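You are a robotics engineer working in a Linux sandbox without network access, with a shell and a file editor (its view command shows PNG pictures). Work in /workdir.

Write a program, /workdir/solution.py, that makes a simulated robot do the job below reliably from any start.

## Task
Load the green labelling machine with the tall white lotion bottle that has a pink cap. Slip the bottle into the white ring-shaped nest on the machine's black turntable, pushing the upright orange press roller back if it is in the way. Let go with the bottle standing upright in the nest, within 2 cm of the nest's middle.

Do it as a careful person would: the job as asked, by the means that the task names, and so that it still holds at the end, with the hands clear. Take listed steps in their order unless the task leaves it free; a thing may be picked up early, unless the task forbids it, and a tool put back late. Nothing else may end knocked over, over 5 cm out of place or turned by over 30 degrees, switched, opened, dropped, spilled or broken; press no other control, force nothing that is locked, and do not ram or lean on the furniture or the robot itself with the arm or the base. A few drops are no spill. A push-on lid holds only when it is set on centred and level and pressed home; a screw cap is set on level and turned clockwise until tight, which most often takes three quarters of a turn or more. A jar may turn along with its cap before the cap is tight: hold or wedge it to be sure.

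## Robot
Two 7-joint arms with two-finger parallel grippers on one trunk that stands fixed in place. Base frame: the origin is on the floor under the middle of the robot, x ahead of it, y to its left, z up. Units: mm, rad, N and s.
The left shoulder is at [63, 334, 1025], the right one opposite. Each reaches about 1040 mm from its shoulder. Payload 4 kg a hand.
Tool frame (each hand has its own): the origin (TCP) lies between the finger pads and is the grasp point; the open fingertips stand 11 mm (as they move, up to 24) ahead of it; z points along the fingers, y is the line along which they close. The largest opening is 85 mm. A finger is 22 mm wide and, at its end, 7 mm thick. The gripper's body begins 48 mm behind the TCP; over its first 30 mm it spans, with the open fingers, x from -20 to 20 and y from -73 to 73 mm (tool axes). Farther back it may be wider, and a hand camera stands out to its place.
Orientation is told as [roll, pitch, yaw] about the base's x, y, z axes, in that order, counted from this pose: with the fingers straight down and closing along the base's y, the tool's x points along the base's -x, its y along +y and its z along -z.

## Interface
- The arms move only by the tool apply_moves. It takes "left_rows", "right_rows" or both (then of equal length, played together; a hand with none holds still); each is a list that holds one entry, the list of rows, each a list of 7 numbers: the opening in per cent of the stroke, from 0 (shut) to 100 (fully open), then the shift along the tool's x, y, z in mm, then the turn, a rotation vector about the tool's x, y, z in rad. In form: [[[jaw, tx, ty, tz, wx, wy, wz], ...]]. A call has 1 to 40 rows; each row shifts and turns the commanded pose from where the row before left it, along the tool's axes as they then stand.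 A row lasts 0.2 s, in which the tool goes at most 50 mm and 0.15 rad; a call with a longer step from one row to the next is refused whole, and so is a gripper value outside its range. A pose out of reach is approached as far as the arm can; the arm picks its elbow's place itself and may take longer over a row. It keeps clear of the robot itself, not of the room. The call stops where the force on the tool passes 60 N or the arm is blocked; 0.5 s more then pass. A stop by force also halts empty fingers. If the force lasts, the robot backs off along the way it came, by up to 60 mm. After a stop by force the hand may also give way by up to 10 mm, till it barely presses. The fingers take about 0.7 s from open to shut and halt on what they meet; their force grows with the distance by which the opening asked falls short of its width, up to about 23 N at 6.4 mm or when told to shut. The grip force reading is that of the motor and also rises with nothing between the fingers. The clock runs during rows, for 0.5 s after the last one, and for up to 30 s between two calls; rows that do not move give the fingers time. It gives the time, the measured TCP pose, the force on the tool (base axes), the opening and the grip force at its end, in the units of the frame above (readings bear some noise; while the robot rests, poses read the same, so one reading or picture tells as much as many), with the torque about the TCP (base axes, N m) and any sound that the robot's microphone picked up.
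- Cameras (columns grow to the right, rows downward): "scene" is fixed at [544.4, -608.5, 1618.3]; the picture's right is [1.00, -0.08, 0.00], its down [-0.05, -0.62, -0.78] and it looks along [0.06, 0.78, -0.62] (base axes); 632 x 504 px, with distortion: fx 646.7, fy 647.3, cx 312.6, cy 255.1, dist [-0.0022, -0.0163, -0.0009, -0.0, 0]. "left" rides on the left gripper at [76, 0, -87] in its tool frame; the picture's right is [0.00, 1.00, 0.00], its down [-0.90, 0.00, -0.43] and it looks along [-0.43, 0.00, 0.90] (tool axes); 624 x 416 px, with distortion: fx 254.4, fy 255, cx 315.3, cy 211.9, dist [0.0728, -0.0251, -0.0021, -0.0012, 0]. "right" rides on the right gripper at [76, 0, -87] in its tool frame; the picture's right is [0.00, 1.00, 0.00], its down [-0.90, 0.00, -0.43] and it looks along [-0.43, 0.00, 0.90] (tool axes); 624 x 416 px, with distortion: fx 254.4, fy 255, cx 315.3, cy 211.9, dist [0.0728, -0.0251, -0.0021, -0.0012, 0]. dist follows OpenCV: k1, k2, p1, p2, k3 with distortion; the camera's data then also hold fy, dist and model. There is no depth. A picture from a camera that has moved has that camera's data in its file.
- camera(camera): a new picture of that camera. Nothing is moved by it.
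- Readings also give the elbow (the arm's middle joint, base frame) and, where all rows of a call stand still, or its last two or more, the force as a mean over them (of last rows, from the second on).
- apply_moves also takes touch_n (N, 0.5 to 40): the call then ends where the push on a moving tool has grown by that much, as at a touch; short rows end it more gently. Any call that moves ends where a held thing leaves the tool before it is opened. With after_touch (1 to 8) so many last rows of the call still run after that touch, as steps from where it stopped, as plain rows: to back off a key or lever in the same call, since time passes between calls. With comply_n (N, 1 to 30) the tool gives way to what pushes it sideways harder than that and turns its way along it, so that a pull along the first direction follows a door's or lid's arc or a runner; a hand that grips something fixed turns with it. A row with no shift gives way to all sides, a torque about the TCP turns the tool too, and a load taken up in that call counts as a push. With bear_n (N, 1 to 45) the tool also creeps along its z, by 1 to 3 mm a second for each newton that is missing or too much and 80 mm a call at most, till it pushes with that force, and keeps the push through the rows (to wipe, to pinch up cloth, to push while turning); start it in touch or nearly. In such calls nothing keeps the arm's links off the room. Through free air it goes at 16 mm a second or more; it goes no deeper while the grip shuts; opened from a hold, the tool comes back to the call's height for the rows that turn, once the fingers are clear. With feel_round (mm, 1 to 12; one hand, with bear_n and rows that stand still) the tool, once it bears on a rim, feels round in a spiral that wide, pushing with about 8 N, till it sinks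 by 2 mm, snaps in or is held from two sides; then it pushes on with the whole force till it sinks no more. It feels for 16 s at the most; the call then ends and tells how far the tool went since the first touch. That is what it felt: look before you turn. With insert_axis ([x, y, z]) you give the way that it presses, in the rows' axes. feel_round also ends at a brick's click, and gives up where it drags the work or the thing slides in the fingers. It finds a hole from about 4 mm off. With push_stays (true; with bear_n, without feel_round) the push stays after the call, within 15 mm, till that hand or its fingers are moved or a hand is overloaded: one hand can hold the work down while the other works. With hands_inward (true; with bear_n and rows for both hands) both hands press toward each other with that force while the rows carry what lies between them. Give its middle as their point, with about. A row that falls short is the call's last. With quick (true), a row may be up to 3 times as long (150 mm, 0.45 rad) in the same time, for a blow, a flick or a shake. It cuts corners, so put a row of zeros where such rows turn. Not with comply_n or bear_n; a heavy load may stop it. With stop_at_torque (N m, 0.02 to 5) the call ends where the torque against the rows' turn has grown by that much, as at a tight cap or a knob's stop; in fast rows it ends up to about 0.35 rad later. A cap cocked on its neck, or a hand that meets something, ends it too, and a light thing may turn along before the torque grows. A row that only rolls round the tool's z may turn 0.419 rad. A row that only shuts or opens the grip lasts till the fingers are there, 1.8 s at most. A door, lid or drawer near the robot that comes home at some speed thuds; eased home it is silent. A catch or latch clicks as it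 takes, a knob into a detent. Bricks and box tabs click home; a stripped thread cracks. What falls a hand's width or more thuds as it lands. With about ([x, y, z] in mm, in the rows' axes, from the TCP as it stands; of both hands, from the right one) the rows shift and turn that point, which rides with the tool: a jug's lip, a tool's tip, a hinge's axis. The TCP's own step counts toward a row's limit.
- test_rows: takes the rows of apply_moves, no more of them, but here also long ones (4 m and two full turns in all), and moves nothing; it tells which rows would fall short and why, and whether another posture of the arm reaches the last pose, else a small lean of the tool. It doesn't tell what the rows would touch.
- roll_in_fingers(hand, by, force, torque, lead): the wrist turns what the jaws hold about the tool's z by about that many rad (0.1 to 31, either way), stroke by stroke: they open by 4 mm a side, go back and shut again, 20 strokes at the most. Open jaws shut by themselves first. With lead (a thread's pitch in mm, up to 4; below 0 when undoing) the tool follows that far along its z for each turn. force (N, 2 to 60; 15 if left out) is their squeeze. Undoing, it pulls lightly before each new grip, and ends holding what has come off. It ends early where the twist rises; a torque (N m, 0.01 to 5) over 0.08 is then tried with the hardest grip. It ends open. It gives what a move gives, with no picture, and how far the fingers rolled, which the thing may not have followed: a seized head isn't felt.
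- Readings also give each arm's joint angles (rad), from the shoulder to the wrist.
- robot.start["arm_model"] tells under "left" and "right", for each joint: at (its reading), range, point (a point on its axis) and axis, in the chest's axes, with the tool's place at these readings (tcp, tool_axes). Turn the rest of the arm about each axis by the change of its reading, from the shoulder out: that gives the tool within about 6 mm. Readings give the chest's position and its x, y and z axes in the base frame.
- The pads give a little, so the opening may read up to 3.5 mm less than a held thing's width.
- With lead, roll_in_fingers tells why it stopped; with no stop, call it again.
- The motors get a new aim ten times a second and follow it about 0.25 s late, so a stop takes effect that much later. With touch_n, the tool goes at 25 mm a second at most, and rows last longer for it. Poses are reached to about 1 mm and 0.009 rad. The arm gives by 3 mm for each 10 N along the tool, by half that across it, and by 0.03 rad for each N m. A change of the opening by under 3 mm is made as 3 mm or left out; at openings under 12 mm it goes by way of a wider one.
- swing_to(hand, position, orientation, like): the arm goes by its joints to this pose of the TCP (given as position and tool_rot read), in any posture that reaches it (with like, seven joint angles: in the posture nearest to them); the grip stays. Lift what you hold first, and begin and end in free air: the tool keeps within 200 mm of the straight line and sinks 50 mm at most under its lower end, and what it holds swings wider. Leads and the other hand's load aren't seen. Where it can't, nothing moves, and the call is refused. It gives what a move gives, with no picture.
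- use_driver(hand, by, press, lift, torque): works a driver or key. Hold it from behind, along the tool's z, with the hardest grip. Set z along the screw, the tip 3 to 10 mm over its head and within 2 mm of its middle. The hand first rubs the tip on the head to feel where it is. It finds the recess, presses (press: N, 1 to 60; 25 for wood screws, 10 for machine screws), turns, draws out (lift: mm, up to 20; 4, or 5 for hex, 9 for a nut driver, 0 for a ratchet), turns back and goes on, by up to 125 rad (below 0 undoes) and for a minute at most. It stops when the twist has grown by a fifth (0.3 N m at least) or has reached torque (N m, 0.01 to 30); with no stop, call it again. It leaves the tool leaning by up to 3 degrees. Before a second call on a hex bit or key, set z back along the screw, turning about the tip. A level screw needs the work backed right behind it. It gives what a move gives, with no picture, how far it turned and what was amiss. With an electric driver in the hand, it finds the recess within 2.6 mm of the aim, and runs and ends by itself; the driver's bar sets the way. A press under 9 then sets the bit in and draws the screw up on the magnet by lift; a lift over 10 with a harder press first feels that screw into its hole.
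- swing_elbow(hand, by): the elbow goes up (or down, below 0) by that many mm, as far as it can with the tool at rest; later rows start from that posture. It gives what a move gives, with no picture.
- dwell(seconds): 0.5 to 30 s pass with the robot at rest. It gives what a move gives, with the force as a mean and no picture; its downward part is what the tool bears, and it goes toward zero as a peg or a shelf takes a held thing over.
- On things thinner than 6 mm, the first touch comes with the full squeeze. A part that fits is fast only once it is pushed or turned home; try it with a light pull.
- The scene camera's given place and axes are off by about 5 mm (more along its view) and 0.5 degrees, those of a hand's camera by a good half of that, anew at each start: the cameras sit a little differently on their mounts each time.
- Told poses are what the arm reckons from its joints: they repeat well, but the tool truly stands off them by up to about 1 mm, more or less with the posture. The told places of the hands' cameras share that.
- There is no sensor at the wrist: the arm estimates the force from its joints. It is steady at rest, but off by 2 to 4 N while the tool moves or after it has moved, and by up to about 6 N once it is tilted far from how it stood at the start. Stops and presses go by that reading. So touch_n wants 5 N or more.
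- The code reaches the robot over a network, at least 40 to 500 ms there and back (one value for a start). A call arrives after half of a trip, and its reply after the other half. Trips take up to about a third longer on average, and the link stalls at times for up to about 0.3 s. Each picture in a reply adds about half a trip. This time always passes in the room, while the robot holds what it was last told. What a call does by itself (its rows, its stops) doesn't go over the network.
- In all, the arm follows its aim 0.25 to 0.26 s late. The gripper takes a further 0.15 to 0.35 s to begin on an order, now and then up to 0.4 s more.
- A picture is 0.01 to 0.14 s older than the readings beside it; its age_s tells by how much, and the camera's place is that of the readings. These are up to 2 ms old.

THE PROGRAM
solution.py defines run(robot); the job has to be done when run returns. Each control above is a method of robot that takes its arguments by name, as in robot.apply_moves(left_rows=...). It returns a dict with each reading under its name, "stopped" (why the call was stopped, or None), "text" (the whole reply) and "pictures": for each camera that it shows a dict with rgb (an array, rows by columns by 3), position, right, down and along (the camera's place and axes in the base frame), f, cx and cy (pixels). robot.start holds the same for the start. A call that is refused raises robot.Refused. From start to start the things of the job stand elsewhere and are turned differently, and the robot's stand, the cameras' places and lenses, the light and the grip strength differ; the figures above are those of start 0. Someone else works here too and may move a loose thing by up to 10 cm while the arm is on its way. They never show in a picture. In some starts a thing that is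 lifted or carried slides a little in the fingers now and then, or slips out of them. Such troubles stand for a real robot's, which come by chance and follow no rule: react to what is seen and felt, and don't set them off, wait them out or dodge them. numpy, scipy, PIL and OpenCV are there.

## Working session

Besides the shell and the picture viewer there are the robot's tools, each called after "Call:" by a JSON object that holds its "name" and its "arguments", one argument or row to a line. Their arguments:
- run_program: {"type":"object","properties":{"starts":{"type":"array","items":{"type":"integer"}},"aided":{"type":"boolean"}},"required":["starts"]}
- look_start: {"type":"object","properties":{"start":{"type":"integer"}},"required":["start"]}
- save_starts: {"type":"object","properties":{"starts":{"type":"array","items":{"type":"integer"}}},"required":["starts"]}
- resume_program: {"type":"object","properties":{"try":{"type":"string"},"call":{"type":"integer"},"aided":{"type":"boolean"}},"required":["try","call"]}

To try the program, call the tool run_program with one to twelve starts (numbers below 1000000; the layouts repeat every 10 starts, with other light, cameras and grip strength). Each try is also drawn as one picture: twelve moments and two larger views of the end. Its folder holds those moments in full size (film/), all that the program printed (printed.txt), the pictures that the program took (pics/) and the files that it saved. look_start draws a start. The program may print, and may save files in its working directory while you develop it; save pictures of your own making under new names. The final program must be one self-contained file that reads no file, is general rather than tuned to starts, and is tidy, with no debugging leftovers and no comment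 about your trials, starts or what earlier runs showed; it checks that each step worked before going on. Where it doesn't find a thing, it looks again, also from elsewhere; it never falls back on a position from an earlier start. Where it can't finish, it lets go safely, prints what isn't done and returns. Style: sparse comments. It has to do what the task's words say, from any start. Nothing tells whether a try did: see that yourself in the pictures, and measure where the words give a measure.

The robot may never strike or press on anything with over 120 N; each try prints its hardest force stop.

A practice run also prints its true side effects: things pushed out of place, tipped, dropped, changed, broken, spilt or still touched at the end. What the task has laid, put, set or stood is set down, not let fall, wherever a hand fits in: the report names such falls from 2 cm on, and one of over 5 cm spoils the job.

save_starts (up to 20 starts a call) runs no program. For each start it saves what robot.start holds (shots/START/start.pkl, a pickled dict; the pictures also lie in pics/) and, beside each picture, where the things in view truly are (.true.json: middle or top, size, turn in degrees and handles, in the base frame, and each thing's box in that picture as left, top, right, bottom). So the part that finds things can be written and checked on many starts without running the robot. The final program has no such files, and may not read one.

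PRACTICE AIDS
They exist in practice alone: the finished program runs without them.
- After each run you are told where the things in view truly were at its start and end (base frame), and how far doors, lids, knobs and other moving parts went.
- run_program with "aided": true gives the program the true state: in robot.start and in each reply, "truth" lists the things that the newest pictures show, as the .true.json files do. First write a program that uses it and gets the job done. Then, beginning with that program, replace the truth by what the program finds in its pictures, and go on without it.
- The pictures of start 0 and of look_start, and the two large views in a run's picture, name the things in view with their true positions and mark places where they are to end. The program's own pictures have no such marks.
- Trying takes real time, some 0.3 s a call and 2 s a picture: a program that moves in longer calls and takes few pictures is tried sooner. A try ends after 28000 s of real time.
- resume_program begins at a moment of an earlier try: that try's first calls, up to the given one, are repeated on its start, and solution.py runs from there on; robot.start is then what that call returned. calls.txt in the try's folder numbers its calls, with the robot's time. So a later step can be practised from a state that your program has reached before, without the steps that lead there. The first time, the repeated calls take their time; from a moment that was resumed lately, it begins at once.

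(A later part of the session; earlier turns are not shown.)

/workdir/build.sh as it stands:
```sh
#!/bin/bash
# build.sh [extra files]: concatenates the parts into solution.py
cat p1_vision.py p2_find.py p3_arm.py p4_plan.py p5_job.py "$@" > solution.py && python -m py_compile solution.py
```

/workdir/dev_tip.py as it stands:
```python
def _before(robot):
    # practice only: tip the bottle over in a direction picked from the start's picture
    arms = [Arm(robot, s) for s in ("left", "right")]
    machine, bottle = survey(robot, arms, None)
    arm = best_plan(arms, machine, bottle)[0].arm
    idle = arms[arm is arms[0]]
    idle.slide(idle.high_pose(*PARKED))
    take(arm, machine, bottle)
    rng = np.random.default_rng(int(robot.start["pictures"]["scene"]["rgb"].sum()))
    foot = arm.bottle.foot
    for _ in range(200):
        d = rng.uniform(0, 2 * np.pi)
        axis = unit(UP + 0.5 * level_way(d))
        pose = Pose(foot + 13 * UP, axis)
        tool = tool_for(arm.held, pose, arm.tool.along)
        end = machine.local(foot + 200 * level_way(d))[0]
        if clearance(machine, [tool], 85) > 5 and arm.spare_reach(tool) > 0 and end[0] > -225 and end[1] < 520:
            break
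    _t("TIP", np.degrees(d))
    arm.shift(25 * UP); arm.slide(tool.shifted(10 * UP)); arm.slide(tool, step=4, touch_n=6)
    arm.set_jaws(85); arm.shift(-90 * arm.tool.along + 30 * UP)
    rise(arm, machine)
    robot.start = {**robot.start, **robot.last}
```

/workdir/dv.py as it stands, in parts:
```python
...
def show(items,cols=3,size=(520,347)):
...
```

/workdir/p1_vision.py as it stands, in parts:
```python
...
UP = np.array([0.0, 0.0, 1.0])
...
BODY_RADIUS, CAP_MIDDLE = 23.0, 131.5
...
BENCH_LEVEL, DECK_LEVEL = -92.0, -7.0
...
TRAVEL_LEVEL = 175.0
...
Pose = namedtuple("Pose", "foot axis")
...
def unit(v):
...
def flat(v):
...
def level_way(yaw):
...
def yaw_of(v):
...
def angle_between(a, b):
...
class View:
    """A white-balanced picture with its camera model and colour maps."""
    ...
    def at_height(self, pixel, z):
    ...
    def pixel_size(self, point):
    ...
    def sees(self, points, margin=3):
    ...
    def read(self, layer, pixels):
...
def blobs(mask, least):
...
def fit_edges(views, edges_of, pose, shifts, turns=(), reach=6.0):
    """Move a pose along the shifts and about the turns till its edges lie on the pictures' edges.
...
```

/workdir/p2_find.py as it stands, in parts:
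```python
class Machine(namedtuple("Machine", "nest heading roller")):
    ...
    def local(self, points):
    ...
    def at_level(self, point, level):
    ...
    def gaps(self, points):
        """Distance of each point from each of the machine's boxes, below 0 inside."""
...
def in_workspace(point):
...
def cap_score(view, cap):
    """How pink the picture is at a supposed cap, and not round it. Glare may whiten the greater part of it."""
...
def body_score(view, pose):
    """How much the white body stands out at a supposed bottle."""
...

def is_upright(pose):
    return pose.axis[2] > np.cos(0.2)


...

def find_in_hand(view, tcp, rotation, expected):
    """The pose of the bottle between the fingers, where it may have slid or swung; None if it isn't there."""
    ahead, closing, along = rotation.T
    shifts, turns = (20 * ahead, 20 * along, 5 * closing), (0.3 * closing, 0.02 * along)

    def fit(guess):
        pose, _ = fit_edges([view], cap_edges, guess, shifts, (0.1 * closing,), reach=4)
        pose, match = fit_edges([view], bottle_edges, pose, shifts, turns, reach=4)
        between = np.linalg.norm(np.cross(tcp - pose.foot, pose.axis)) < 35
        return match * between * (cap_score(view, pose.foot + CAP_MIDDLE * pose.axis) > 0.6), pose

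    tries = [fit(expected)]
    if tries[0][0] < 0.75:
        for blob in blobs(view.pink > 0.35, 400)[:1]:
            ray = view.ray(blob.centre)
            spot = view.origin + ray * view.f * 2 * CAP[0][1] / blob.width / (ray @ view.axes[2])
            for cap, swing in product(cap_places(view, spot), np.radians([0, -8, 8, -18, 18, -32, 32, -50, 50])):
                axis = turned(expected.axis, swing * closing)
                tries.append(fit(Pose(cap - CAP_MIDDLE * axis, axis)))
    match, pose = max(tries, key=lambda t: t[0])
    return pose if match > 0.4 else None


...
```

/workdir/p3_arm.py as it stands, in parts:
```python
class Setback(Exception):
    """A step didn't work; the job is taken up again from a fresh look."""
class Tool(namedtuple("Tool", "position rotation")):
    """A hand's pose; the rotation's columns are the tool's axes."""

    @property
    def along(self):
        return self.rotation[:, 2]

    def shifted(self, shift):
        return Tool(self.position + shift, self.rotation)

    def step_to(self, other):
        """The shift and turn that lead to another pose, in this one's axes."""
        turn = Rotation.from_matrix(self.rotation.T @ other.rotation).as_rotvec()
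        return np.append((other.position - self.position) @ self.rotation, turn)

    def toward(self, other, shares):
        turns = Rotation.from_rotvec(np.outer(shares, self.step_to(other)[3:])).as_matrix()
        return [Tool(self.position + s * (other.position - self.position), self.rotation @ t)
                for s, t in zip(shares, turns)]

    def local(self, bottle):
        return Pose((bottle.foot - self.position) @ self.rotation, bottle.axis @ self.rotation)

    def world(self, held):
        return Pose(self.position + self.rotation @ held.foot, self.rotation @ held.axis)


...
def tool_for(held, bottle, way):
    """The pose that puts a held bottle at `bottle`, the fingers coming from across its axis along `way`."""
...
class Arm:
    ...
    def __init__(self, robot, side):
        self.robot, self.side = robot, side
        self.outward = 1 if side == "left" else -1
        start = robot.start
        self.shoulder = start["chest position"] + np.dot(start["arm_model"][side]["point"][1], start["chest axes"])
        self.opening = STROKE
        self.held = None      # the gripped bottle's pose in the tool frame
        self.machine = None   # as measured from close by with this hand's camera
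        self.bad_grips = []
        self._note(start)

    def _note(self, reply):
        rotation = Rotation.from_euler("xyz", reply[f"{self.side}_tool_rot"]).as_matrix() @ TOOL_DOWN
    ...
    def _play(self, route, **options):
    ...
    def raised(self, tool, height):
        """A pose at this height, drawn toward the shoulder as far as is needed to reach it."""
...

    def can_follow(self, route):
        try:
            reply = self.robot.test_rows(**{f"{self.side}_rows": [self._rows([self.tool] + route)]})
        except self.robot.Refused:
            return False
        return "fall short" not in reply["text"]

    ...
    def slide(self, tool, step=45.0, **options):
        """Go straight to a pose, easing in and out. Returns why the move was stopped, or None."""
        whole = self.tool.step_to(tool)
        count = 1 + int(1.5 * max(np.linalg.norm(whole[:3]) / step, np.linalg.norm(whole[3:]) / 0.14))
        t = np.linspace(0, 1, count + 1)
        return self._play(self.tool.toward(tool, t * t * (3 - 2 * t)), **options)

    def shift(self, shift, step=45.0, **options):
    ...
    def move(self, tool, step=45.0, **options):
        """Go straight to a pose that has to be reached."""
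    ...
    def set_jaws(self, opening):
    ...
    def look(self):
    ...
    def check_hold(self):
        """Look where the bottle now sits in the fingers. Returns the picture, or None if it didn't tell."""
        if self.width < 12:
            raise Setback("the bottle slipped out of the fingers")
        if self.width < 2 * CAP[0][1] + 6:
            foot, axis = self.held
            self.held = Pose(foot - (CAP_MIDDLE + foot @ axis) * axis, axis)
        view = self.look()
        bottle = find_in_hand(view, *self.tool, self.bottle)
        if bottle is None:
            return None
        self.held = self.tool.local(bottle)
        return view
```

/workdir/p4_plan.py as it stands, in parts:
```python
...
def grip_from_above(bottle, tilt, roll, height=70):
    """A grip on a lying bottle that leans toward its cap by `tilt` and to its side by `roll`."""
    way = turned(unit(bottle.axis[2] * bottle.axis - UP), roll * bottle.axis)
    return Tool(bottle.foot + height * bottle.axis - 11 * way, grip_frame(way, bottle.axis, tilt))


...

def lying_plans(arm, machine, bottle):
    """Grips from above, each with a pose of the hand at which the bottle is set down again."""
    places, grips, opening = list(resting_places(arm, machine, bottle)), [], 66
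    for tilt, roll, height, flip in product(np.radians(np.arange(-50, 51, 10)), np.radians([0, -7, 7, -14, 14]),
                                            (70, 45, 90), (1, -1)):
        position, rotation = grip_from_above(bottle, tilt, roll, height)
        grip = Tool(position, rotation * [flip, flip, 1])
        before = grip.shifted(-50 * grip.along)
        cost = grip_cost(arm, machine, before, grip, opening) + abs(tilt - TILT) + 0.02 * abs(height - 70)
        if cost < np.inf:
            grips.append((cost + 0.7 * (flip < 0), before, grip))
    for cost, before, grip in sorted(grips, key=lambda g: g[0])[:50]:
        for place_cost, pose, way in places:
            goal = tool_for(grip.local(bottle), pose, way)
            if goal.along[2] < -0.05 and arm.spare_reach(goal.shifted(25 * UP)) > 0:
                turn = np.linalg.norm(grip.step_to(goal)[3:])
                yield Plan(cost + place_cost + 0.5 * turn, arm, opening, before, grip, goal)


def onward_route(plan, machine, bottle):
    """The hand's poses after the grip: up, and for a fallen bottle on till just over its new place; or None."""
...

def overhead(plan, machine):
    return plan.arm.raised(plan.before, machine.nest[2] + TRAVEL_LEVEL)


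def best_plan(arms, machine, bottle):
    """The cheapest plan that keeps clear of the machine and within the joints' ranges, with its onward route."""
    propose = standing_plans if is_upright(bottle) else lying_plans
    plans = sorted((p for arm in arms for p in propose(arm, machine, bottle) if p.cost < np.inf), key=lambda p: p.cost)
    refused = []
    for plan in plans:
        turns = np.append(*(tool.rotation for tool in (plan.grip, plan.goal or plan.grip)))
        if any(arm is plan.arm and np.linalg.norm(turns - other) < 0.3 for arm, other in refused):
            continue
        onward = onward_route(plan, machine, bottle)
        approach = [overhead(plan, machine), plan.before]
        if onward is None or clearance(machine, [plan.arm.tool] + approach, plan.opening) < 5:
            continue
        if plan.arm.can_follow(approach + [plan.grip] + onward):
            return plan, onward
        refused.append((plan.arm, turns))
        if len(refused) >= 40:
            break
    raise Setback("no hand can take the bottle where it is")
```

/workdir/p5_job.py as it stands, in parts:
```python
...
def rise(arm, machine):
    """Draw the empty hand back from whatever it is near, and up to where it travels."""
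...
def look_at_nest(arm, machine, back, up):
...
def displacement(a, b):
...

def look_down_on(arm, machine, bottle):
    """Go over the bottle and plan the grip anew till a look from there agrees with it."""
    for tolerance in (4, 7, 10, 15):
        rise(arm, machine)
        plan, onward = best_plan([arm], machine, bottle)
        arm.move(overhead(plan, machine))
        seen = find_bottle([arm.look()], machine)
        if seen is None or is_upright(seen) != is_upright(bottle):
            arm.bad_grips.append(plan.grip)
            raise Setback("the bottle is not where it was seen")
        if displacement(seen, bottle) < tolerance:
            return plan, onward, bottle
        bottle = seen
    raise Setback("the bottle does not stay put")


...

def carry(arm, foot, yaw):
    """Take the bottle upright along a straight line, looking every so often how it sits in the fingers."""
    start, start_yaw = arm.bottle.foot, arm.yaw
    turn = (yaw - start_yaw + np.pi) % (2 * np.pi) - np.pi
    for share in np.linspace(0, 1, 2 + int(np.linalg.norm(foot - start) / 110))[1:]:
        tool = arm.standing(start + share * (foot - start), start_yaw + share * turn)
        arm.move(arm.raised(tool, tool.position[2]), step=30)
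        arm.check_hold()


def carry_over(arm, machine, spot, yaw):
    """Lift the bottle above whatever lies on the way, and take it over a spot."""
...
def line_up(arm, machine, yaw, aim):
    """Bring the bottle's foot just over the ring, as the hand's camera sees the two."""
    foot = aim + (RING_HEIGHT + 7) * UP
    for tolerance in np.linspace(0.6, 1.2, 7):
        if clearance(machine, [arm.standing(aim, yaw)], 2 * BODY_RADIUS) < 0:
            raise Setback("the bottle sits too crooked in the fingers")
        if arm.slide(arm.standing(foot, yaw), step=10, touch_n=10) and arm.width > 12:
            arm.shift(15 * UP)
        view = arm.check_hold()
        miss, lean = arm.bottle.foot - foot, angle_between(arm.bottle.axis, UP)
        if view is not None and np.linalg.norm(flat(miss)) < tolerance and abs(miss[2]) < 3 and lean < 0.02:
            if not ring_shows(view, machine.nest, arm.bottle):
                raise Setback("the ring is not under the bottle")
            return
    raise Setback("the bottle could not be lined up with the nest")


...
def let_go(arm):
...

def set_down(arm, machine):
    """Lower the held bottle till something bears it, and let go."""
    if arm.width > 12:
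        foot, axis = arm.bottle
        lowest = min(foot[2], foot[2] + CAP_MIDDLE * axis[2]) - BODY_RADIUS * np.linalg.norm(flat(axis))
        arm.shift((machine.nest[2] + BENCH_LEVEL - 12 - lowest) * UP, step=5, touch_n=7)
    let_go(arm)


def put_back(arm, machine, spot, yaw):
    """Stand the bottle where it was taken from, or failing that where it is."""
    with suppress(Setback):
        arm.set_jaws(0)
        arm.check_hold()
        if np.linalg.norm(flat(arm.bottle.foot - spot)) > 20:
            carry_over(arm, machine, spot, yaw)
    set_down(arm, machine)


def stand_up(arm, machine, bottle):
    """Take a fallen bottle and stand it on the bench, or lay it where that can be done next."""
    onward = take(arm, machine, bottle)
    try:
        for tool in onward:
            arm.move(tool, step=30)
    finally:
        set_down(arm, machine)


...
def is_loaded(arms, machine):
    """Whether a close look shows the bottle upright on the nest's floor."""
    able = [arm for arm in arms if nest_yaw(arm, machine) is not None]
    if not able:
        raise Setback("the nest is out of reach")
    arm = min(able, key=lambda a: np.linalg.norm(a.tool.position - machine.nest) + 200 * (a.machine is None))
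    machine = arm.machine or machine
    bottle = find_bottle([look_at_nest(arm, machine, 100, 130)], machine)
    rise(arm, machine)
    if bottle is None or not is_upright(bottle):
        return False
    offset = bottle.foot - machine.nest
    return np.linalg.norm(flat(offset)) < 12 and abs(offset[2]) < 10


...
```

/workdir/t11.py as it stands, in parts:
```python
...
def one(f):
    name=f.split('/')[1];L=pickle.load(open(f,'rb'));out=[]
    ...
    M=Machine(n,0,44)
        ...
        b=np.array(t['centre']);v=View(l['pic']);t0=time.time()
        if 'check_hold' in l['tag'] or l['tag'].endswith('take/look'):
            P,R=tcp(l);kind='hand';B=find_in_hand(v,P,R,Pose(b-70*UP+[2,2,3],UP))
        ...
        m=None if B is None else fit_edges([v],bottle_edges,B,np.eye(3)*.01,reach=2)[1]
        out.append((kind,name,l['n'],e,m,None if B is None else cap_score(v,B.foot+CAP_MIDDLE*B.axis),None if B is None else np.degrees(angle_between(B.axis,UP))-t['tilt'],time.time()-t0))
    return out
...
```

```bash
cd /workdir && cat > tr.sh <<'E'
#!/bin/bash
# tr.sh run from to [width] : compact trace
awk -v a=$2 -v b=$3 '/^[0-9]/{n=$1} n>=a&&n<=b' runs/$1/trace.txt | sed -E 's/attempt\///; s/load\///; s/\/(move|shift)\/slide//; s/\/look / /; s/ q \[[^]]*\]//; s/\[0\. 0\. 1\.\]/UP/; s/ +/ /g; s/the commanded pose is now the measured one//g; s/([0-9]{3})\.[0-9]*/\1/g' | grep -vE "find_nest|find_machine|survey/swing|PARK|every row is in reach" | cut -c1-${4:-150}
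E
grep TIP runs/009*/trace.txt; ./tr.sh 009_start41 32 100 | grep -vE "set_jaws|rise"
```

```text
runs/009_start41/trace.txt:TIP 241.8930528789859
runs/009_start42/trace.txt:TIP 137.4159056437442
runs/009_start46/trace.txt:TIP 204.70390408477346
32 68.6 r stand_up/take/look_down_on [ 551 151 1157] F [ 0. 0. -1.] w 85.2 
33 cam right stand_up/take/look_down_on [620, 206, 913] 90
 = find_bottle [684 197 915] [-1. 0.06 0.02] 
 = best_plan right 1.9 [615 201 927] [ 0.48 -0.03 -0.87] cam [-0.87 0.05 -0.48] 66 goal [600 152 962] [ 0.65 0.58 -0.5 ]
35 70.7 r stand_up/take/look_down_on [ 550 145 1159] F [0. 0. 0.] w 85.2 
36 cam right stand_up/take/look_down_on [620, 206, 913] 90
 = find_bottle [684 197 916] [-1. 0.05 0.01] 
37 72.8 r stand_up/take [ 574 176 1055] F [ 0. 1. -0.] w 66.0 
38 cam right stand_up/take [620, 206, 913] 90
 = find_bottle [685 197 915] [-1. 0.05 0.02] 
39 75.0 r stand_up/take [590 203 971] F [ 0. -0. 0.] w 66.5 
40 cam right stand_up/take [609, 111, 913] 90
 = find_bottle None 
41 76.5 r stand_up/take [591 203 971] F [ 0. -0. -1.] w 66.5 
42 79.5 r stand_up/take [615 201 927] F [ 0. -1. 0.] w 66.5 
50 cam left survey [609, 111, 913] 90
51 cam right survey [609, 111, 913] 90
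 = find_bottle [568 172 919] [ 0.53 -0.85 -0.01] 
 = best_plan left 1.55 [605 113 929] [-0.1 0.15 -0.98] cam [ 0.52 -0.84 -0.18] 66 goal [602 121 961] [ 0.62 -0.76 -0.17]
53 102 r slide [ 559 -401 1258] F [ 0. 0. -3.] w 85.2 
 = best_plan left 1.55 [605 113 929] [-0.1 0.15 -0.98] cam [ 0.52 -0.84 -0.18] 66 goal [602 121 961] [ 0.62 -0.76 -0.17]
55 106 l stand_up/take/look_down_on [ 430 191 1158] F [-1. 0. -1.] w 85.2 
56 cam left stand_up/take/look_down_on [609, 111, 913] 90
 = find_bottle None 
59 cam left survey [609, 111, 913] 90
60 cam right survey [609, 111, 913] 90
 = find_bottle [568 173 917] [ 0.53 -0.85 -0. ] 
 = best_plan right 2.31 [604 113 928] [ 0.01 0.21 -0.98] cam [ 0.54 -0.82 -0.18] 66 goal [600 107 961] [ 0.77 0.62 -0.17]
62 118 l slide [ 560 400 1259] F [-2. -2. 1.] w 85.2 
 = best_plan right 2.31 [604 113 928] [ 0.01 0.21 -0.98] cam [ 0.54 -0.82 -0.18] 66 goal [600 107 961] [ 0.77 0.62 -0.17]
64 123 r stand_up/take/look_down_on [ 537 58. 1158] F [1. 0. 0.] w 85.2 
65 cam right stand_up/take/look_down_on [609, 111, 913] 90
 = find_bottle [577 170 918] [ 0.53 -0.85 -0. ] 
 = best_plan right 2.13 [613 110 929] [ 0.01 0.21 -0.98] cam [ 0.54 -0.83 -0.17] 66 goal [605 104 961] [ 0.77 0.61 -0.17]
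67 124 r stand_up/take/look_down_on [ 536 49.9 1158] F [ 1. 1. -1.] w 85.2 
68 cam right stand_up/take/look_down_on [609, 111, 913] 90
 = find_bottle [577 170 918] [ 0.52 -0.85 -0. ] 
69 127 r stand_up/take [ 578 77. 1058] F [1. 0. 0.] w 66.5 
70 cam right stand_up/take [609, 111, 913] 90
 = find_bottle [577 170 918] [ 0.52 -0.85 0.01] 
71 129 r stand_up/take [612 99.6 979] F [ 1. -1. -1.] w 66.5 
72 cam right stand_up/take [609, 111, 913] 90
 = find_bottle [576 169 919 ] [ 0.53 -0.85 0.01] 
73 130 r stand_up/take [612 99.6 979] F [ 1. -1. -1.] w 66.5 
74 133 r stand_up/take [613 108 930] F [ 1. 0. -1.] w 66.5 
76 137 r stand_up [612 100 977] F [ 0. 0. -3.] w 44.4 
77 138 r stand_up [ 596 89.4 1044] F [ 0. 0. -3.] w 44.4 
78 144 r stand_up [ 605 104 1043] F [-0. -1. -4.] w 44.4 
79 145 r stand_up [606 104 985] F [-0. 1. -4.] w 44.4 
80 148 r stand_up/set_down [605 104 964] F [ 0. 0. -2.] w 44.4 stopped in row 9 (right hand): the force on the tool changed by as much as was asked; t
82 151 r stand_up/set_down/let_go [567 72.9 973] F [ 0. 1. -3.] w 66.0 
88 cam left survey [619, 115, 960] 0
89 cam right survey [619, 115, 960] 0
 = find_bottle [615 119 895] UP 
 = best_plan right 2.4 [611 116 977] [ 0.7 0.57 -0.42] cam [0.33 0.27 0.91] 85.0
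91 165 l slide [ 559 400 1260] F [-2. -0. 1.] w 85.2 
92 170 r clear_nest/measure_machine/look_at_nest [ 687 -220 1166] F [-0. 1. -2.] w 85.2 
93 cam right clear_nest/measure_machine/look_at_nest [619, 115, 960] 0
94 172 r clear_nest/measure_machine/look_at_nest [ 732 -221 1105] F [-1. -1. -2.] w 85.2 
95 cam right clear_nest/measure_machine/look_at_nest [619, 115, 960] 0
 = best_plan right 2.4 [611 116 977] [ 0.7 0.57 -0.42] cam [0.33 0.27 0.91] 85.0
99 178 r take/look_down_on [ 552 68.8 1161] F [-1. -2. -3.] w 85.2 
100 cam right take/look_down_on [619, 115, 960] 0
 = find_bottle [615 116 897] UP 
```

View /workdir/runs/009_start41/film.png

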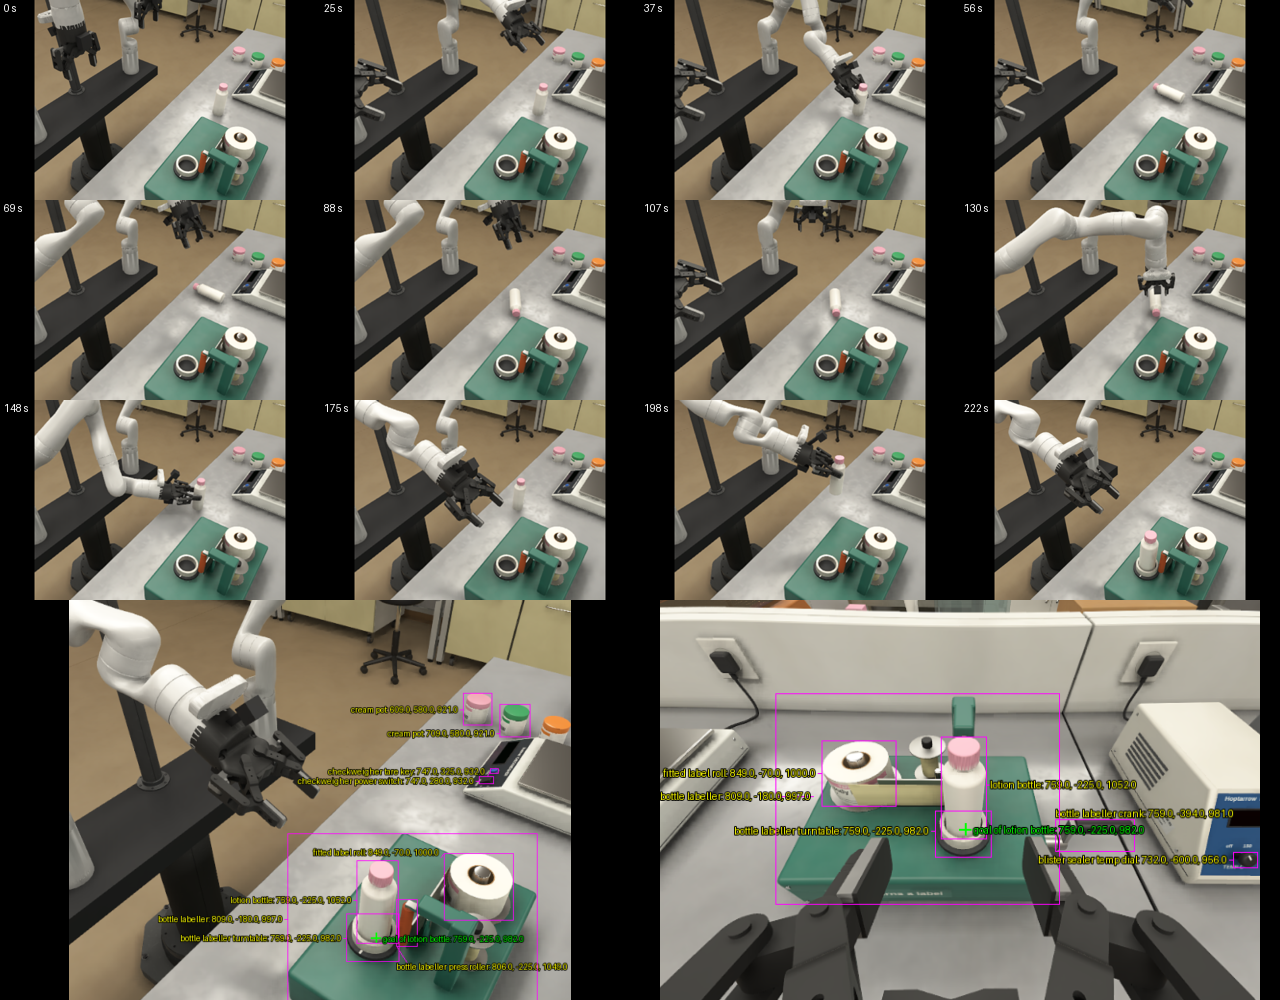

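```bash
cd /workdir && for r in 009_start42 009_start46; do ./tr.sh $r 26 100 140 | grep -E -B1 "None|held thing|best_plan" | grep -v '^--' | uniq | head -12; done; python - <<'E'
from dv import *
import re
it=[]
for r in('009_start41','009_start42','009_start46'):
    t=open(f'runs/{r}/trace.txt').read()
    it+=[(r,int(n)) for n in re.findall(r'(\d+)   cam [^\n]*\n    = find_bottle None',t)]
it+=[('009_start41',38),('009_start41',72),('009_start41',65)]
print(it);show(it[:6],3,(468,312))
E
```

```text
 = find_bottle [812 122 911] [-0.94 0.34 -0. ] 
 = best_plan left 2.22 [728 153 922] [ 0.17 -0.06 -0.98] cam [-0.93 0.34 -0.18] 66 goal [657 150 976] [ 0.94 -0.29 -0.17]
30 53.9 r slide [ 560 -400 1259] F [-2. 2. -2.] w 85.2 
 = best_plan left 2.22 [728 153 922] [ 0.17 -0.06 -0.98] cam [-0.93 0.34 -0.18] 66 goal [657 150 976] [ 0.94 -0.29 -0.17]
42 74.7 l stand_up [ 700 161 1097] F [-0. -1. -2.] w 44.3 
43 80.6 l stand_up [ 660 151 1098] F [ 0. 2. -1.] w 31.6 stopped in row 28 (left hand): the held thing left the tool;  heard: thud
 = find_bottle [677 84.41 887] UP 
 = best_plan left 2.44 [673 86.29 969] [ 0.84 -0.34 -0.42] cam [ 0.39 -0.16 0.91] 85.0
61 116 l take/look_down_on/rise/slide [ 744 -126 1153] F [ 1. 0. -3.] w 85.2 
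 = best_plan left 2.44 [673 86.29 969] [ 0.84 -0.34 -0.42] cam [ 0.39 -0.16 0.91] 85.0
 = find_bottle [670 81.14 888] UP 
 = best_plan left 2.45 [666 83.98 970] [ 0.75 -0.52 -0.42] cam [ 0.35 -0.24 0.91] 85.0
 = find_bottle [775 226 909] [-0.99 0.13 -0. ] 
 = best_plan left 1.96 [706 234 920] [ 0.17 -0.02 -0.98] cam [-0.98 0.12 -0.17] 66 goal [647 160 955] [ 0.94 -0.28 -0.17]
30 55.6 r slide [ 559 -400 1259] F [1. 1. 2.] w 85.1 
 = best_plan left 1.96 [706 234 920] [ 0.17 -0.02 -0.98] cam [-0.98 0.12 -0.17] 66 goal [647 160 955] [ 0.94 -0.28 -0.17]
 = find_bottle [779 223 912] [-0.99 0.12 0.01] 
 = best_plan left 1.6 [709 231 924] [ 0.49 -0.06 -0.87] cam [-0.86 0.11 -0.5 ] 66 goal [647 160 955] [ 0.83 -0.25 -0.5 ]
36 cam left stand_up/take/look_down_on [707, 233, 913] 90
 = find_bottle None 
 = find_bottle [770 225 915] [-0.99 0.14 -0.01] 
 = best_plan left 1.86 [701 236 925] [ 0.16 -0.14 -0.98] cam [-0.98 0.11 -0.18] 66 goal [647 160 955] [ 0.94 -0.28 -0.17]
42 78.1 r slide [ 560 -401 1259] F [2. 1. 2.] w 85.1 
 = best_plan left 1.86 [701 236 925] [ 0.16 -0.14 -0.98] cam [-0.98 0.11 -0.18] 66 goal [647 160 955] [ 0.94 -0.28 -0.17]
[('009_start41', 40), ('009_start41', 56), ('009_start46', 36), ('009_start41', 38), ('009_start41', 72), ('009_start41', 65)]
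```

View /workdir/pics/v.png

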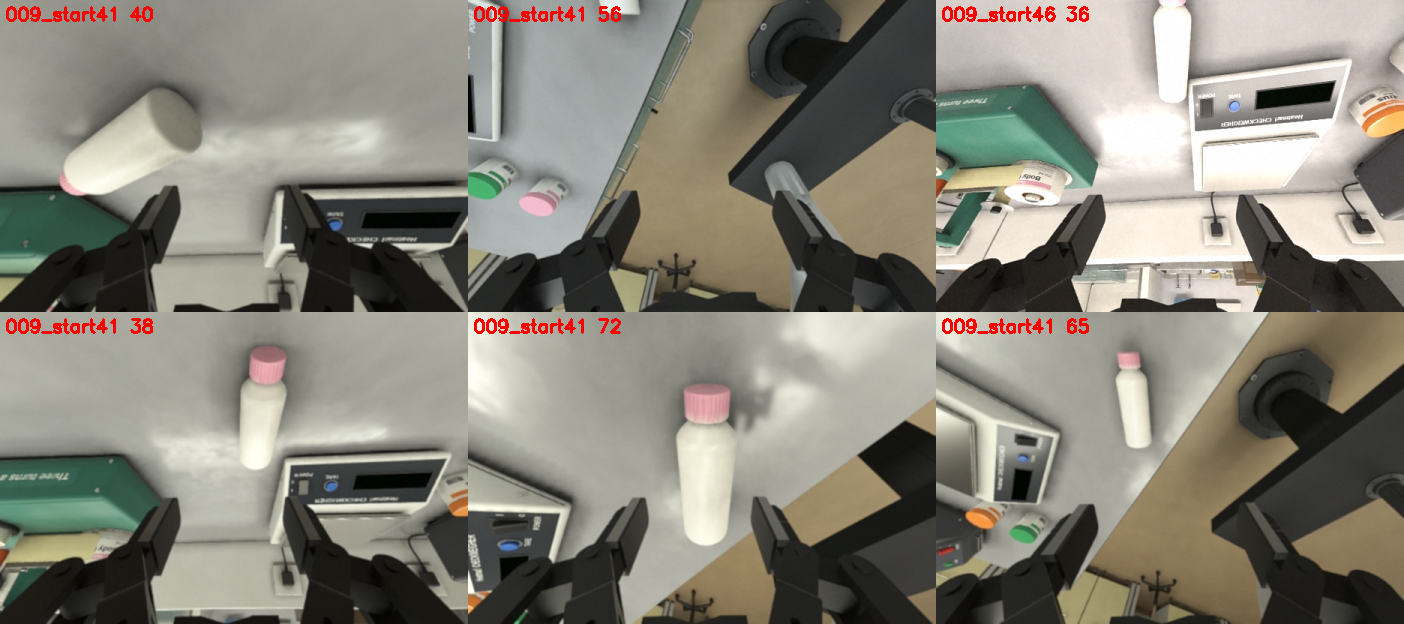

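```bash
cd /workdir && python - <<'E'
s=open('p2_find.py').read()
a=s.index('def is_upright');b=s.index('def find_in_hand')
s=s[:a]+'''def lean_of(pose):
    return angle_between(pose.axis, UP)


def is_upright(pose):
    return lean_of(pose) < 0.15


def fit_bottle(view, pose):
    """Refine the pose of a bottle that stands, leans or lies. Its match is 0 unless the cap shows."""
    shifts = np.diag([20, 20, 8])
    tipping = 0.15 if lean_of(pose) < 1.45 else 0.03
    turns = () if is_upright(pose) else (0.2 * UP, tipping * unit(np.cross(pose.axis, UP)))
    pose, _ = fit_edges([view], cap_edges, pose, shifts * [1, 1, 0.3])
    pose, match = fit_edges([view], bottle_edges, pose, shifts, turns)
    return pose, match * (cap_score(view, pose.foot + CAP_MIDDLE * pose.axis) > 0.6)


def cap_places(view, spot):
    """Where a cap's middle is if all of it shows pink at this spot, or only its shaded side."""
    return spot, spot + 11 * unit(flat(spot - view.origin))


def bottle_guesses(view, machine, lean):
    """Poses with this lean, on the bench or the machine, that would put the cap on one of the pink blobs."""
    yaws = np.radians(np.arange(0, 360, 8)) if lean else [0]
    axes = [np.cos(lean) * UP + np.sin(lean) * level_way(yaw) for yaw in yaws]
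    for blob, level in product(blobs(view.pink > 0.35, 20)[:10], (BENCH_LEVEL, DECK_LEVEL / 2)):
        height = level + CAP_MIDDLE * np.cos(lean) + BODY_RADIUS * np.sin(lean)
        spot = view.at_height(blob.centre, machine.nest[2] + height)
        if not (in_workspace(spot) and 120 < blob.area * view.pixel_size(spot) ** 2 < 1900):
            continue
        for cap in cap_places(view, spot):
            if cap_score(view, cap) < 0.45:
                continue
            pose = max((Pose(cap - CAP_MIDDLE * a, a) for a in axes), key=lambda p: body_score(view, p))
            middle = pose.foot + 50 * pose.axis
            over_deck = machine.gaps(machine.at_level(middle, BENCH_LEVEL))[0, 0] < 5
            if machine.gaps([cap, middle]).min() > 3 and over_deck == (level > BENCH_LEVEL):
                yield pose


def find_bottle(views, machine, expected=None):
    """The bottle's pose, or None."""
    if expected is not None:
        pose, match = fit_bottle(views[0], expected)
        if match > 0.8:
            return pose
    best, best_score = None, 0.0
    for lean in np.radians([0, 90, 70, 52, 34]):
        doubt = 0.15 * min(abs(lean - (lean_of(expected) if expected else 0)) / 0.5, 1) + 0.1 * np.sin(2 * lean)
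        for view in views:
            for guess in bottle_guesses(view, machine, lean):
                pose, match = fit_bottle(view, guess)
                if match < 0.5:
                    continue
                others = [fit_edges([v], bottle_edges, pose, 6 * np.eye(3)) for v in views
                          if v is not view and cap_score(v, pose.foot + CAP_MIDDLE * pose.axis) > 0.5]
                score = match + sum(m for _, m in others) + 2 * body_score(view, pose) - doubt
                if score > best_score:
                    feet = [pose.foot] + [p.foot for p, m in others if m > 0.6]
                    best, best_score = Pose(np.mean(feet, 0), pose.axis), score
        if best_score > 1.85:
            break
    return best


'''+s[b:]
open('p2_find.py','w').write(s)

s=open('p3_arm.py').read()
s=s.replace('''        self.bad_grips = []
        self._note(start)
''','''        self.bad_grips = []
        self._note(start)
        self._first_tool, self._first_view = self.tool, View(start["pictures"][side])
''')
s=s.replace('''    def can_follow(self''','''    def would_see(self, tool, bottle):
        foot, axis = self._first_tool.world(tool.local(bottle))
        return self._first_view.sees([foot, foot + CAP_MIDDLE * axis], margin=30).all()

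    def can_follow(self''')
s=s.replace('''        return self._play(self.tool.toward(tool, t * t * (3 - 2 * t)), **options)
''','''        stopped = self._play(self.tool.toward(tool, t * t * (3 - 2 * t)), **options)
        if self.held is not None and 0 < self.width < 2 * BODY_RADIUS - 8:
            self.set_jaws(0)  # the body has left the fingers: let them finish closing
        return stopped
''')
s=s.replace("0 < self.width < 2 * BODY_RADIUS - 8","self.holds and self.width < 2 * BODY_RADIUS - 8").replace("self.held is not None and self.holds","self.holds")
s=s.replace('''    @property
    def bottle(self):''','''    @property
    def holds(self):
        return self.held is not None and self.width > 12

    @property
    def bottle(self):''')
s=s.replace('''        if self.width < 12:
            raise''','''        if not self.holds:
            raise''')
open('p3_arm.py','w').write(s)

s=open('p4_plan.py').read()
s=s.replace('''    for tilt, roll, height, flip in product(np.radians(np.arange(-50, 51, 10)), np.radians([0, -7, 7, -14, 14]),
                                            (70, 45, 90), (1, -1)):
        position, rotation = grip_from_above(bottle, tilt, roll, height)
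        grip = Tool(position, rotation * [flip, flip, 1])
''','''    rolls = np.radians([0, -7, 7, -14, 14, -30, 30, -50, 50, -75, 75])
    for tilt, roll, height in product(np.radians(np.arange(-50, 51, 10)), rolls, (70, 45, 90)):
        grip = grip_from_above(bottle, tilt, roll, height)
''')
s=s.replace("grips.append((cost + 0.7 * (flip < 0), before, grip))","grips.append((cost, before, grip))")
s=s.replace('''def overhead(plan, machine):
    return plan.arm.raised(plan.before, machine.nest[2] + TRAVEL_LEVEL)
''','''def overhead(plan, machine):
    """The pose from which the hand takes its first close look and comes down."""
    if plan.goal is None:
        return plan.arm.raised(plan.before, machine.nest[2] + TRAVEL_LEVEL)
    return plan.arm.raised(plan.before.shifted(-40 * plan.before.along), plan.before.position[2] + 90)
''')
s=s.replace('''        onward = onward_route(plan, machine, bottle)
        approach = [overhead(plan, machine), plan.before]
''','''        approach = [overhead(plan, machine), plan.before]
        if not all(plan.arm.would_see(tool, bottle) for tool in approach):
            continue
        onward = onward_route(plan, machine, bottle)
''')
s=s.replace("lying_plans","fallen_plans").replace("A grip on a lying bottle that leans toward","A grip on a fallen bottle, leaning toward")
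open('p4_plan.py','w').write(s)

s=open('p5_job.py').read()
a=s.index('def look_down_on');b=s.index('def carry(')
s=s[:a]+'''def sight(arm, machine, bottle, within):
    """The bottle's pose from a new picture, which has to show it about as before."""
    seen = find_bottle([arm.look()], machine, bottle)
    if seen is None or is_upright(seen) != is_upright(bottle) or displacement(seen, bottle) > within:
        raise Setback("the bottle is not where it was seen")
    return seen


def look_down_on(arm, machine, bottle):
    """Go over the bottle and plan the grip anew till a look from there agrees with it."""
    for tolerance in (5, 8, 12, 15):
        plan, onward = best_plan([arm], machine, bottle)
        arm.bad_grips.append(plan.grip)
        arm.move(overhead(plan, machine))
        seen = sight(arm, machine, bottle, 40)
        if displacement(seen, bottle) < tolerance:
            return plan, onward, bottle
        arm.bad_grips.pop()
        bottle = seen
    raise Setback("the bottle does not stay put")


def take(arm, machine, bottle):
    """Grip the bottle, looking again on the way in case it is moved. Returns the planned onward route."""
    rise(arm, machine)
    plan, onward, bottle = look_down_on(arm, machine, bottle)
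    held, approach = plan.grip.local(bottle), plan.before.position - plan.grip.position
    grip, arm.opening = plan.grip, plan.opening
    for share in (0.55, 1.0):
        arm.move(arm.tool.toward(grip.shifted(approach), [share])[0], step=10, touch_n=8)
        bottle = sight(arm, machine, bottle, 15)
        grip = tool_for(held, bottle, grip.along)
    arm.move(grip.shifted(approach))
    arm.move(grip, step=10, touch_n=7)
    if is_upright(bottle):
        seen = find_in_hand(arm.look(), *arm.tool, bottle)
        if seen is None or displacement(seen, bottle) > 12:
            raise Setback("the bottle is not between the fingers")
        bottle = seen
    arm.set_jaws(0)
    if abs(arm.width + 2 - 2 * BODY_RADIUS) > 5:
        raise Setback("the fingers did not close on the bottle's body")
    arm.held = arm.tool.local(bottle)
    arm.bad_grips.pop()
    return onward


'''+s[b:]
s=s.replace("touch_n=10) and arm.width > 12:","touch_n=10) and arm.holds:")
s=s.replace("angle_between(arm.bottle.axis, UP)","lean_of(arm.bottle)")
a=s.index('def set_down');b=s.index('def stand_up')
s=s[:a]+'''def set_down(arm, machine):
    """Lower the held bottle till something bears it, and let go."""
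    foot, axis = arm.bottle
    lowest = min(foot[2], foot[2] + CAP_MIDDLE * axis[2]) - BODY_RADIUS * np.linalg.norm(flat(axis))
    drop = lowest - (machine.nest[2] + BENCH_LEVEL - 12)
    steps = max(int(np.ceil(drop / 45)), 1)
    for _ in range(steps):
        tool = arm.tool.shifted(-drop / steps * UP)
        if not arm.holds or arm.slide(tool, step=5, touch_n=7) or arm.tool.position[2] > tool.position[2] + 4:
            break
    let_go(arm)


def put_back(arm, machine, spot, yaw):
    """Stand the bottle where it was taken from, or failing that where it is."""
    with suppress(Setback):
        arm.check_hold()
        if np.linalg.norm(flat(arm.bottle.foot - spot)) > 20 or not is_upright(arm.bottle):
            carry_over(arm, machine, spot, yaw)
    set_down(arm, machine)


'''+s[b:]
s=s.replace('''        if arm.width > 12:
            arm.machine = None''','''        if arm.holds:
            arm.machine = None''')
s=s.replace("bottle = find_bottle([look_at_nest(arm, machine, 100, 130)], machine)","bottle = find_bottle([look_at_nest(arm, machine, 100, 130)], machine, Pose(machine.nest, UP))")
open('p5_job.py','w').write(s)
s=open('dev_tip.py').read()
s=s.replace("d = rng.uniform(0, 2 * np.pi)","d = rng.uniform(0, 2 * np.pi) if _MODE == 0 else yaw_of(machine.nest + [20, 130, 0] - foot) + rng.normal() * 0.5")
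open('dev_tip.py','w').write("_MODE = 1\n"+s)
E
./build.sh dev_tail.py dev_tip.py; sed -i "s/np.degrees(angle_between(B.axis,UP))-t\['tilt'\]/np.degrees(angle_between(B.axis,UP))-t['tilt']/; s/if 'check_hold' in l\['tag'\] or l\['tag'\].endswith('take\/look'):/if 'check_hold' in l['tag'] or (l['tag'].endswith('take\/look') and np.linalg.norm(tcp(l)[0]-b)<35 and t['tilt']<5):/; s/Pool(8)/Pool(2)/" t11.py; time OMP_NUM_THREADS=1 python t11.py '00[679]_*'
```

```text
survey 104 missed [('007_start27', 4), ('007_start27', 24), ('007_start29', 4), ('007_start39', 4), ('009_start41', 50), ('009_start41', 88)] 6
  bad [('006_start8', 4, array([27., 37.,  2.]), 34), ('007_start22', 30, array([111., 108.,  -5.]), 82), ('007_start25', 85, array([-9., 12.,  7.]), 0), ('007_start25', 101, array([-9., 10.,  5.]), 0), ('007_start25', 117, array([-9., 12.,  7.]), 0), ('007_start25', 133, array([-9., 11.,  7.]), 0), ('007_start25', 137, array([-7., 14.,  8.]), 0), ('007_start25', 149, array([-9., 11.,  7.]), 0), ('007_start25', 153, array([-8., 14.,  8.]), 0), ('009_start41', 27, array([ 7.,  0., 13.]), -27)]
  match [0.5  0.58 0.78 0.9 ] cap [0.75 0.88 0.92 0.98] err [6.06 2.74 4.53] [28.24 19.07 16.99] t 0.9
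near 109 missed [('009_start41', 40), ('009_start46', 36)] 2
  bad [('006_start4', 13, array([-3.,  6.,  6.]), 0), ('007_start22', 13, array([-3., -1.,  8.]), 0)]
  match [0.59 0.78 0.85 0.96] cap [0.86 0.91 0.95 0.99] err [-0.26  0.1   2.35] [2.61 2.02 2.64] t 0.8
hand 174 missed [] 0
  bad []
  match [0.76 0.82 0.86 0.95] cap [0.83 0.93 0.97 0.99] err [0.46 0.22 0.3 ] [2.13 2.07 2.51] t 0.4
real	0m54.741s
user	1m44.117s
sys	0m0.418s
```

Call:
{"name": "run_program", "arguments": {
  "starts": [54,55,50],
  "aided": true
}}

```text
start 54: the program crashed; ended at 47 s after 24 calls; force stops 0; side effects: pack bottle1 tipped; pack bottle1 was dropped, not set down; picture: runs/010_start54/film.png
truly, at the start (base frame, mm): lotion bottle middle [724.0, 156.0, 960.0], turned 44.0 degrees; bottle labeller turntable nest top [809.0, -175.0, 982.0], turned -90.0 degrees
truly, at the end (base frame, mm): lotion bottle middle [814.0, 149.0, 913.0], turned -154.0 degrees; bottle labeller turntable nest top [809.0, -175.0, 982.0], turned -90.0 degrees; checkweigher power switch middle [796.0, 330.0, 932.0], turned to -0.0 degrees (shut 0.0, open 24.0); fitted label roll middle [899.0, -20.0, 1000.0], turned -90.0 degrees; checkweigher tare key middle [797.0, 375.0, 932.0], slid to -0.0 (shut 0.0, open 3.0); bottle labeller crank middle [809.0, -344.0, 981.0], turned to 0.0 degrees (shut 0.0, open 360.0); bottle labeller press roller middle [856.0, -175.0, 1049.0], slid to -0.0 (shut 0.0, open 26.0); bottle labeller turntable middle [809.0, -175.0, 982.0], turned to 0.0 degrees (shut 0.0, open 360.0); bottle labeller middle [859.0, -130.0, 997.0], turned -90.0 degrees; blister sealer power switch middle [790.0, -615.0, 952.0], turned to -0.0 degrees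 (shut 0.0, open 24.0)
truly, parts that move: checkweigher power switch turns from 0 (shut) to 24 (open) degrees: -0 at the start, -0 to -0 on the way, -0 at the end; checkweigher tare key slides from 0 (shut) to 3 (open) mm: -0 at the start, -0 to -0 on the way, -0 at the end; bottle labeller press roller slides from 0 (shut) to 26 (open) mm: -0 at the start, -0 to -0 on the way, -0 at the end; bottle labeller crank turns from 0 (shut) to 360 (open) degrees: -0 at the start, -0 to -0 on the way, 0 at the end; bottle labeller turntable turns from 0 (shut) to 360 (open) degrees: -0 at the start, -0 to -0 on the way, 0 at the end; blister sealer temp dial turns from 0 (shut) to 70 (open) degrees: 0 at the start, 0 to 0 on the way, 0 at the end; blister sealer power switch turns from 0 (shut) to 24 (open) degrees: -0 at the start, -0 to -0 on the way, -0 at the end; checkweigher platter slides from 0 (shut) to 5 (open) mm: 0.5 at the start, 0.5 to 0.5 on the way, 0.5 at the end
Traceback (most recent call last):
  File "solution.py", line 1105, in run
    _run(spy)
    ~~~~^^^^^
  File "solution.py", line 1031, in run
    arms = [Arm(robot, side) for side in ("left", "right")]
            ~~~^^^^^^^^^^^^^
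  File "solution.py", line 526, in __init__
    self._first_tool, self._first_view = self.tool, View(start["pictures"][side])
                                                         ~~~~~~~~~~~~~~~~~^^^^^^
KeyError: 'left'

start 55: the program crashed; ended at 51 s after 24 calls; force stops 0; side effects: pack bottle1 tipped; picture: runs/010_start55/film.png
truly, at the start (base frame, mm): lotion bottle middle [640.0, 1.0, 960.0], turned -48.0 degrees; bottle labeller turntable nest top [809.0, -125.0, 982.0], turned -90.0 degrees
truly, at the end (base frame, mm): lotion bottle middle [690.0, 7.0, 956.0], turned -62.0 degrees; bottle labeller turntable nest top [809.0, -125.0, 982.0], turned -90.0 degrees; bottle labeller turntable middle [809.0, -125.0, 982.0], turned to -0.0 degrees (shut 0.0, open 360.0); bottle labeller press roller middle [856.0, -125.0, 1049.0], slid to -0.0 (shut 0.0, open 26.0); bottle labeller middle [859.0, -80.0, 997.0], turned -90.0 degrees; fitted label roll middle [899.0, 30.0, 1000.0], turned -90.0 degrees; bottle labeller crank middle [809.0, -294.0, 981.0], turned to -0.0 degrees (shut 0.0, open 360.0); checkweigher power switch middle [797.0, 380.0, 932.0], turned to -0.0 degrees (shut 0.0, open 24.0); checkweigher tare key middle [797.0, 425.0, 932.0], slid to -0.0 (shut 0.0, open 3.0)
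truly, parts that move: checkweigher power switch turns from 0 (shut) to 24 (open) degrees: -0 at the start, -0 to -0 on the way, -0 at the end; checkweigher tare key slides from 0 (shut) to 3 (open) mm: -0 at the start, -0 to -0 on the way, -0 at the end; bottle labeller crank turns from 0 (shut) to 360 (open) degrees: -0 at the start, -0 to -0 on the way, -0 at the end; bottle labeller press roller slides from 0 (shut) to 26 (open) mm: -0 at the start, -0 to -0 on the way, -0 at the end; bottle labeller turntable turns from 0 (shut) to 360 (open) degrees: -0 at the start, -0 to -0 on the way, -0 at the end; blister sealer temp dial turns from 0 (shut) to 70 (open) degrees: 0 at the start, 0 to 0 on the way, 0 at the end; narrow labelling cabinet drawer slides from 0 (shut) to 360 (open) mm: 0 at the start, 0 to 0 on the way, 0 at the end; narrow labelling cabinet key turns from 0 (shut) to 90 (open) degrees: -0 at the start, -0 to -0 on the way, -0 at the end
Traceback (most recent call last):
  File "solution.py", line 1105, in run
    _run(spy)
    ~~~~^^^^^
  File "solution.py", line 1031, in run
    arms = [Arm(robot, side) for side in ("left", "right")]
            ~~~^^^^^^^^^^^^^
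  File "solution.py", line 526, in __init__
    self._first_tool, self._first_view = self.tool, View(start["pictures"][side])
                                                         ~~~~~~~~~~~~~~~~~^^^^^^
KeyError: 'left'

start 50: the program crashed; ended at 48 s after 24 calls; force stops 0; side effects: pack bottle1 tipped; pack bottle1 was dropped, not set down; picture: runs/010_start50/film.png
truly, at the start (base frame, mm): lotion bottle middle [944.0, 210.0, 960.0], turned 65.0 degrees; bottle labeller turntable nest top [809.0, -125.0, 982.0], turned -90.0 degrees
truly, at the end (base frame, mm): lotion bottle middle [1086.0, 205.0, 913.0], turned 21.0 degrees; bottle labeller turntable nest top [809.0, -125.0, 982.0], turned -90.0 degrees; fitted label roll middle [899.0, 30.0, 1000.0], turned -90.0 degrees; checkweigher power switch middle [797.0, 380.0, 932.0], turned to -0.0 degrees (shut 0.0, open 24.0); bottle labeller press roller middle [856.0, -125.0, 1049.0], slid to -0.0 (shut 0.0, open 26.0); bottle labeller middle [859.0, -80.0, 997.0], turned -90.0 degrees; checkweigher tare key middle [797.0, 425.0, 932.0], slid to -0.0 (shut 0.0, open 3.0); bottle labeller turntable middle [809.0, -125.0, 982.0], turned to -0.0 degrees (shut 0.0, open 360.0); checkweigher platter middle [959.0, 470.0, 960.0], slid to 0.5 (shut 0.0, open 5.0); checkweigher middle [919.0, 470.0, 920.0], turned -90.0 degrees; bottle labeller crank middle [809.0, -294.0, 981.0], turned to -0.0 degrees (shut 0.0, open 360.0); blister sealer power switch middle [790.0, -565.0, 952.0], turned to -0.0 degrees (shut 0.0, open 24.0)
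truly, parts that move: checkweigher power switch turns from 0 (shut) to 24 (open) degrees: -0 at the start, -0 to -0 on the way, -0 at the end; checkweigher tare key slides from 0 (shut) to 3 (open) mm: -0 at the start, -0 to -0 on the way, -0 at the end; bottle labeller crank turns from 0 (shut) to 360 (open) degrees: -0 at the start, -0 to -0 on the way, -0 at the end; bottle labeller press roller slides from 0 (shut) to 26 (open) mm: -0 at the start, -0 to -0 on the way, -0 at the end; bottle labeller turntable turns from 0 (shut) to 360 (open) degrees: -0 at the start, -0 to -0 on the way, -0 at the end; blister sealer temp dial turns from 0 (shut) to 70 (open) degrees: 0 at the start, 0 to 0 on the way, 0 at the end; blister sealer power switch turns from 0 (shut) to 24 (open) degrees: -0 at the start, -0 to -0 on the way, -0 at the end; checkweigher platter slides from 0 (shut) to 5 (open) mm: 0.5 at the start, 0.5 to 0.5 on the way, 0.5 at the end
Traceback (most recent call last):
  File "solution.py", line 1105, in run
    _run(spy)
    ~~~~^^^^^
  File "solution.py", line 1031, in run
    arms = [Arm(robot, side) for side in ("left", "right")]
            ~~~^^^^^^^^^^^^^
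  File "solution.py", line 526, in __init__
    self._first_tool, self._first_view = self.tool, View(start["pictures"][side])
                                                         ~~~~~~~~~~~~~~~~~^^^^^^
KeyError: 'left'
```

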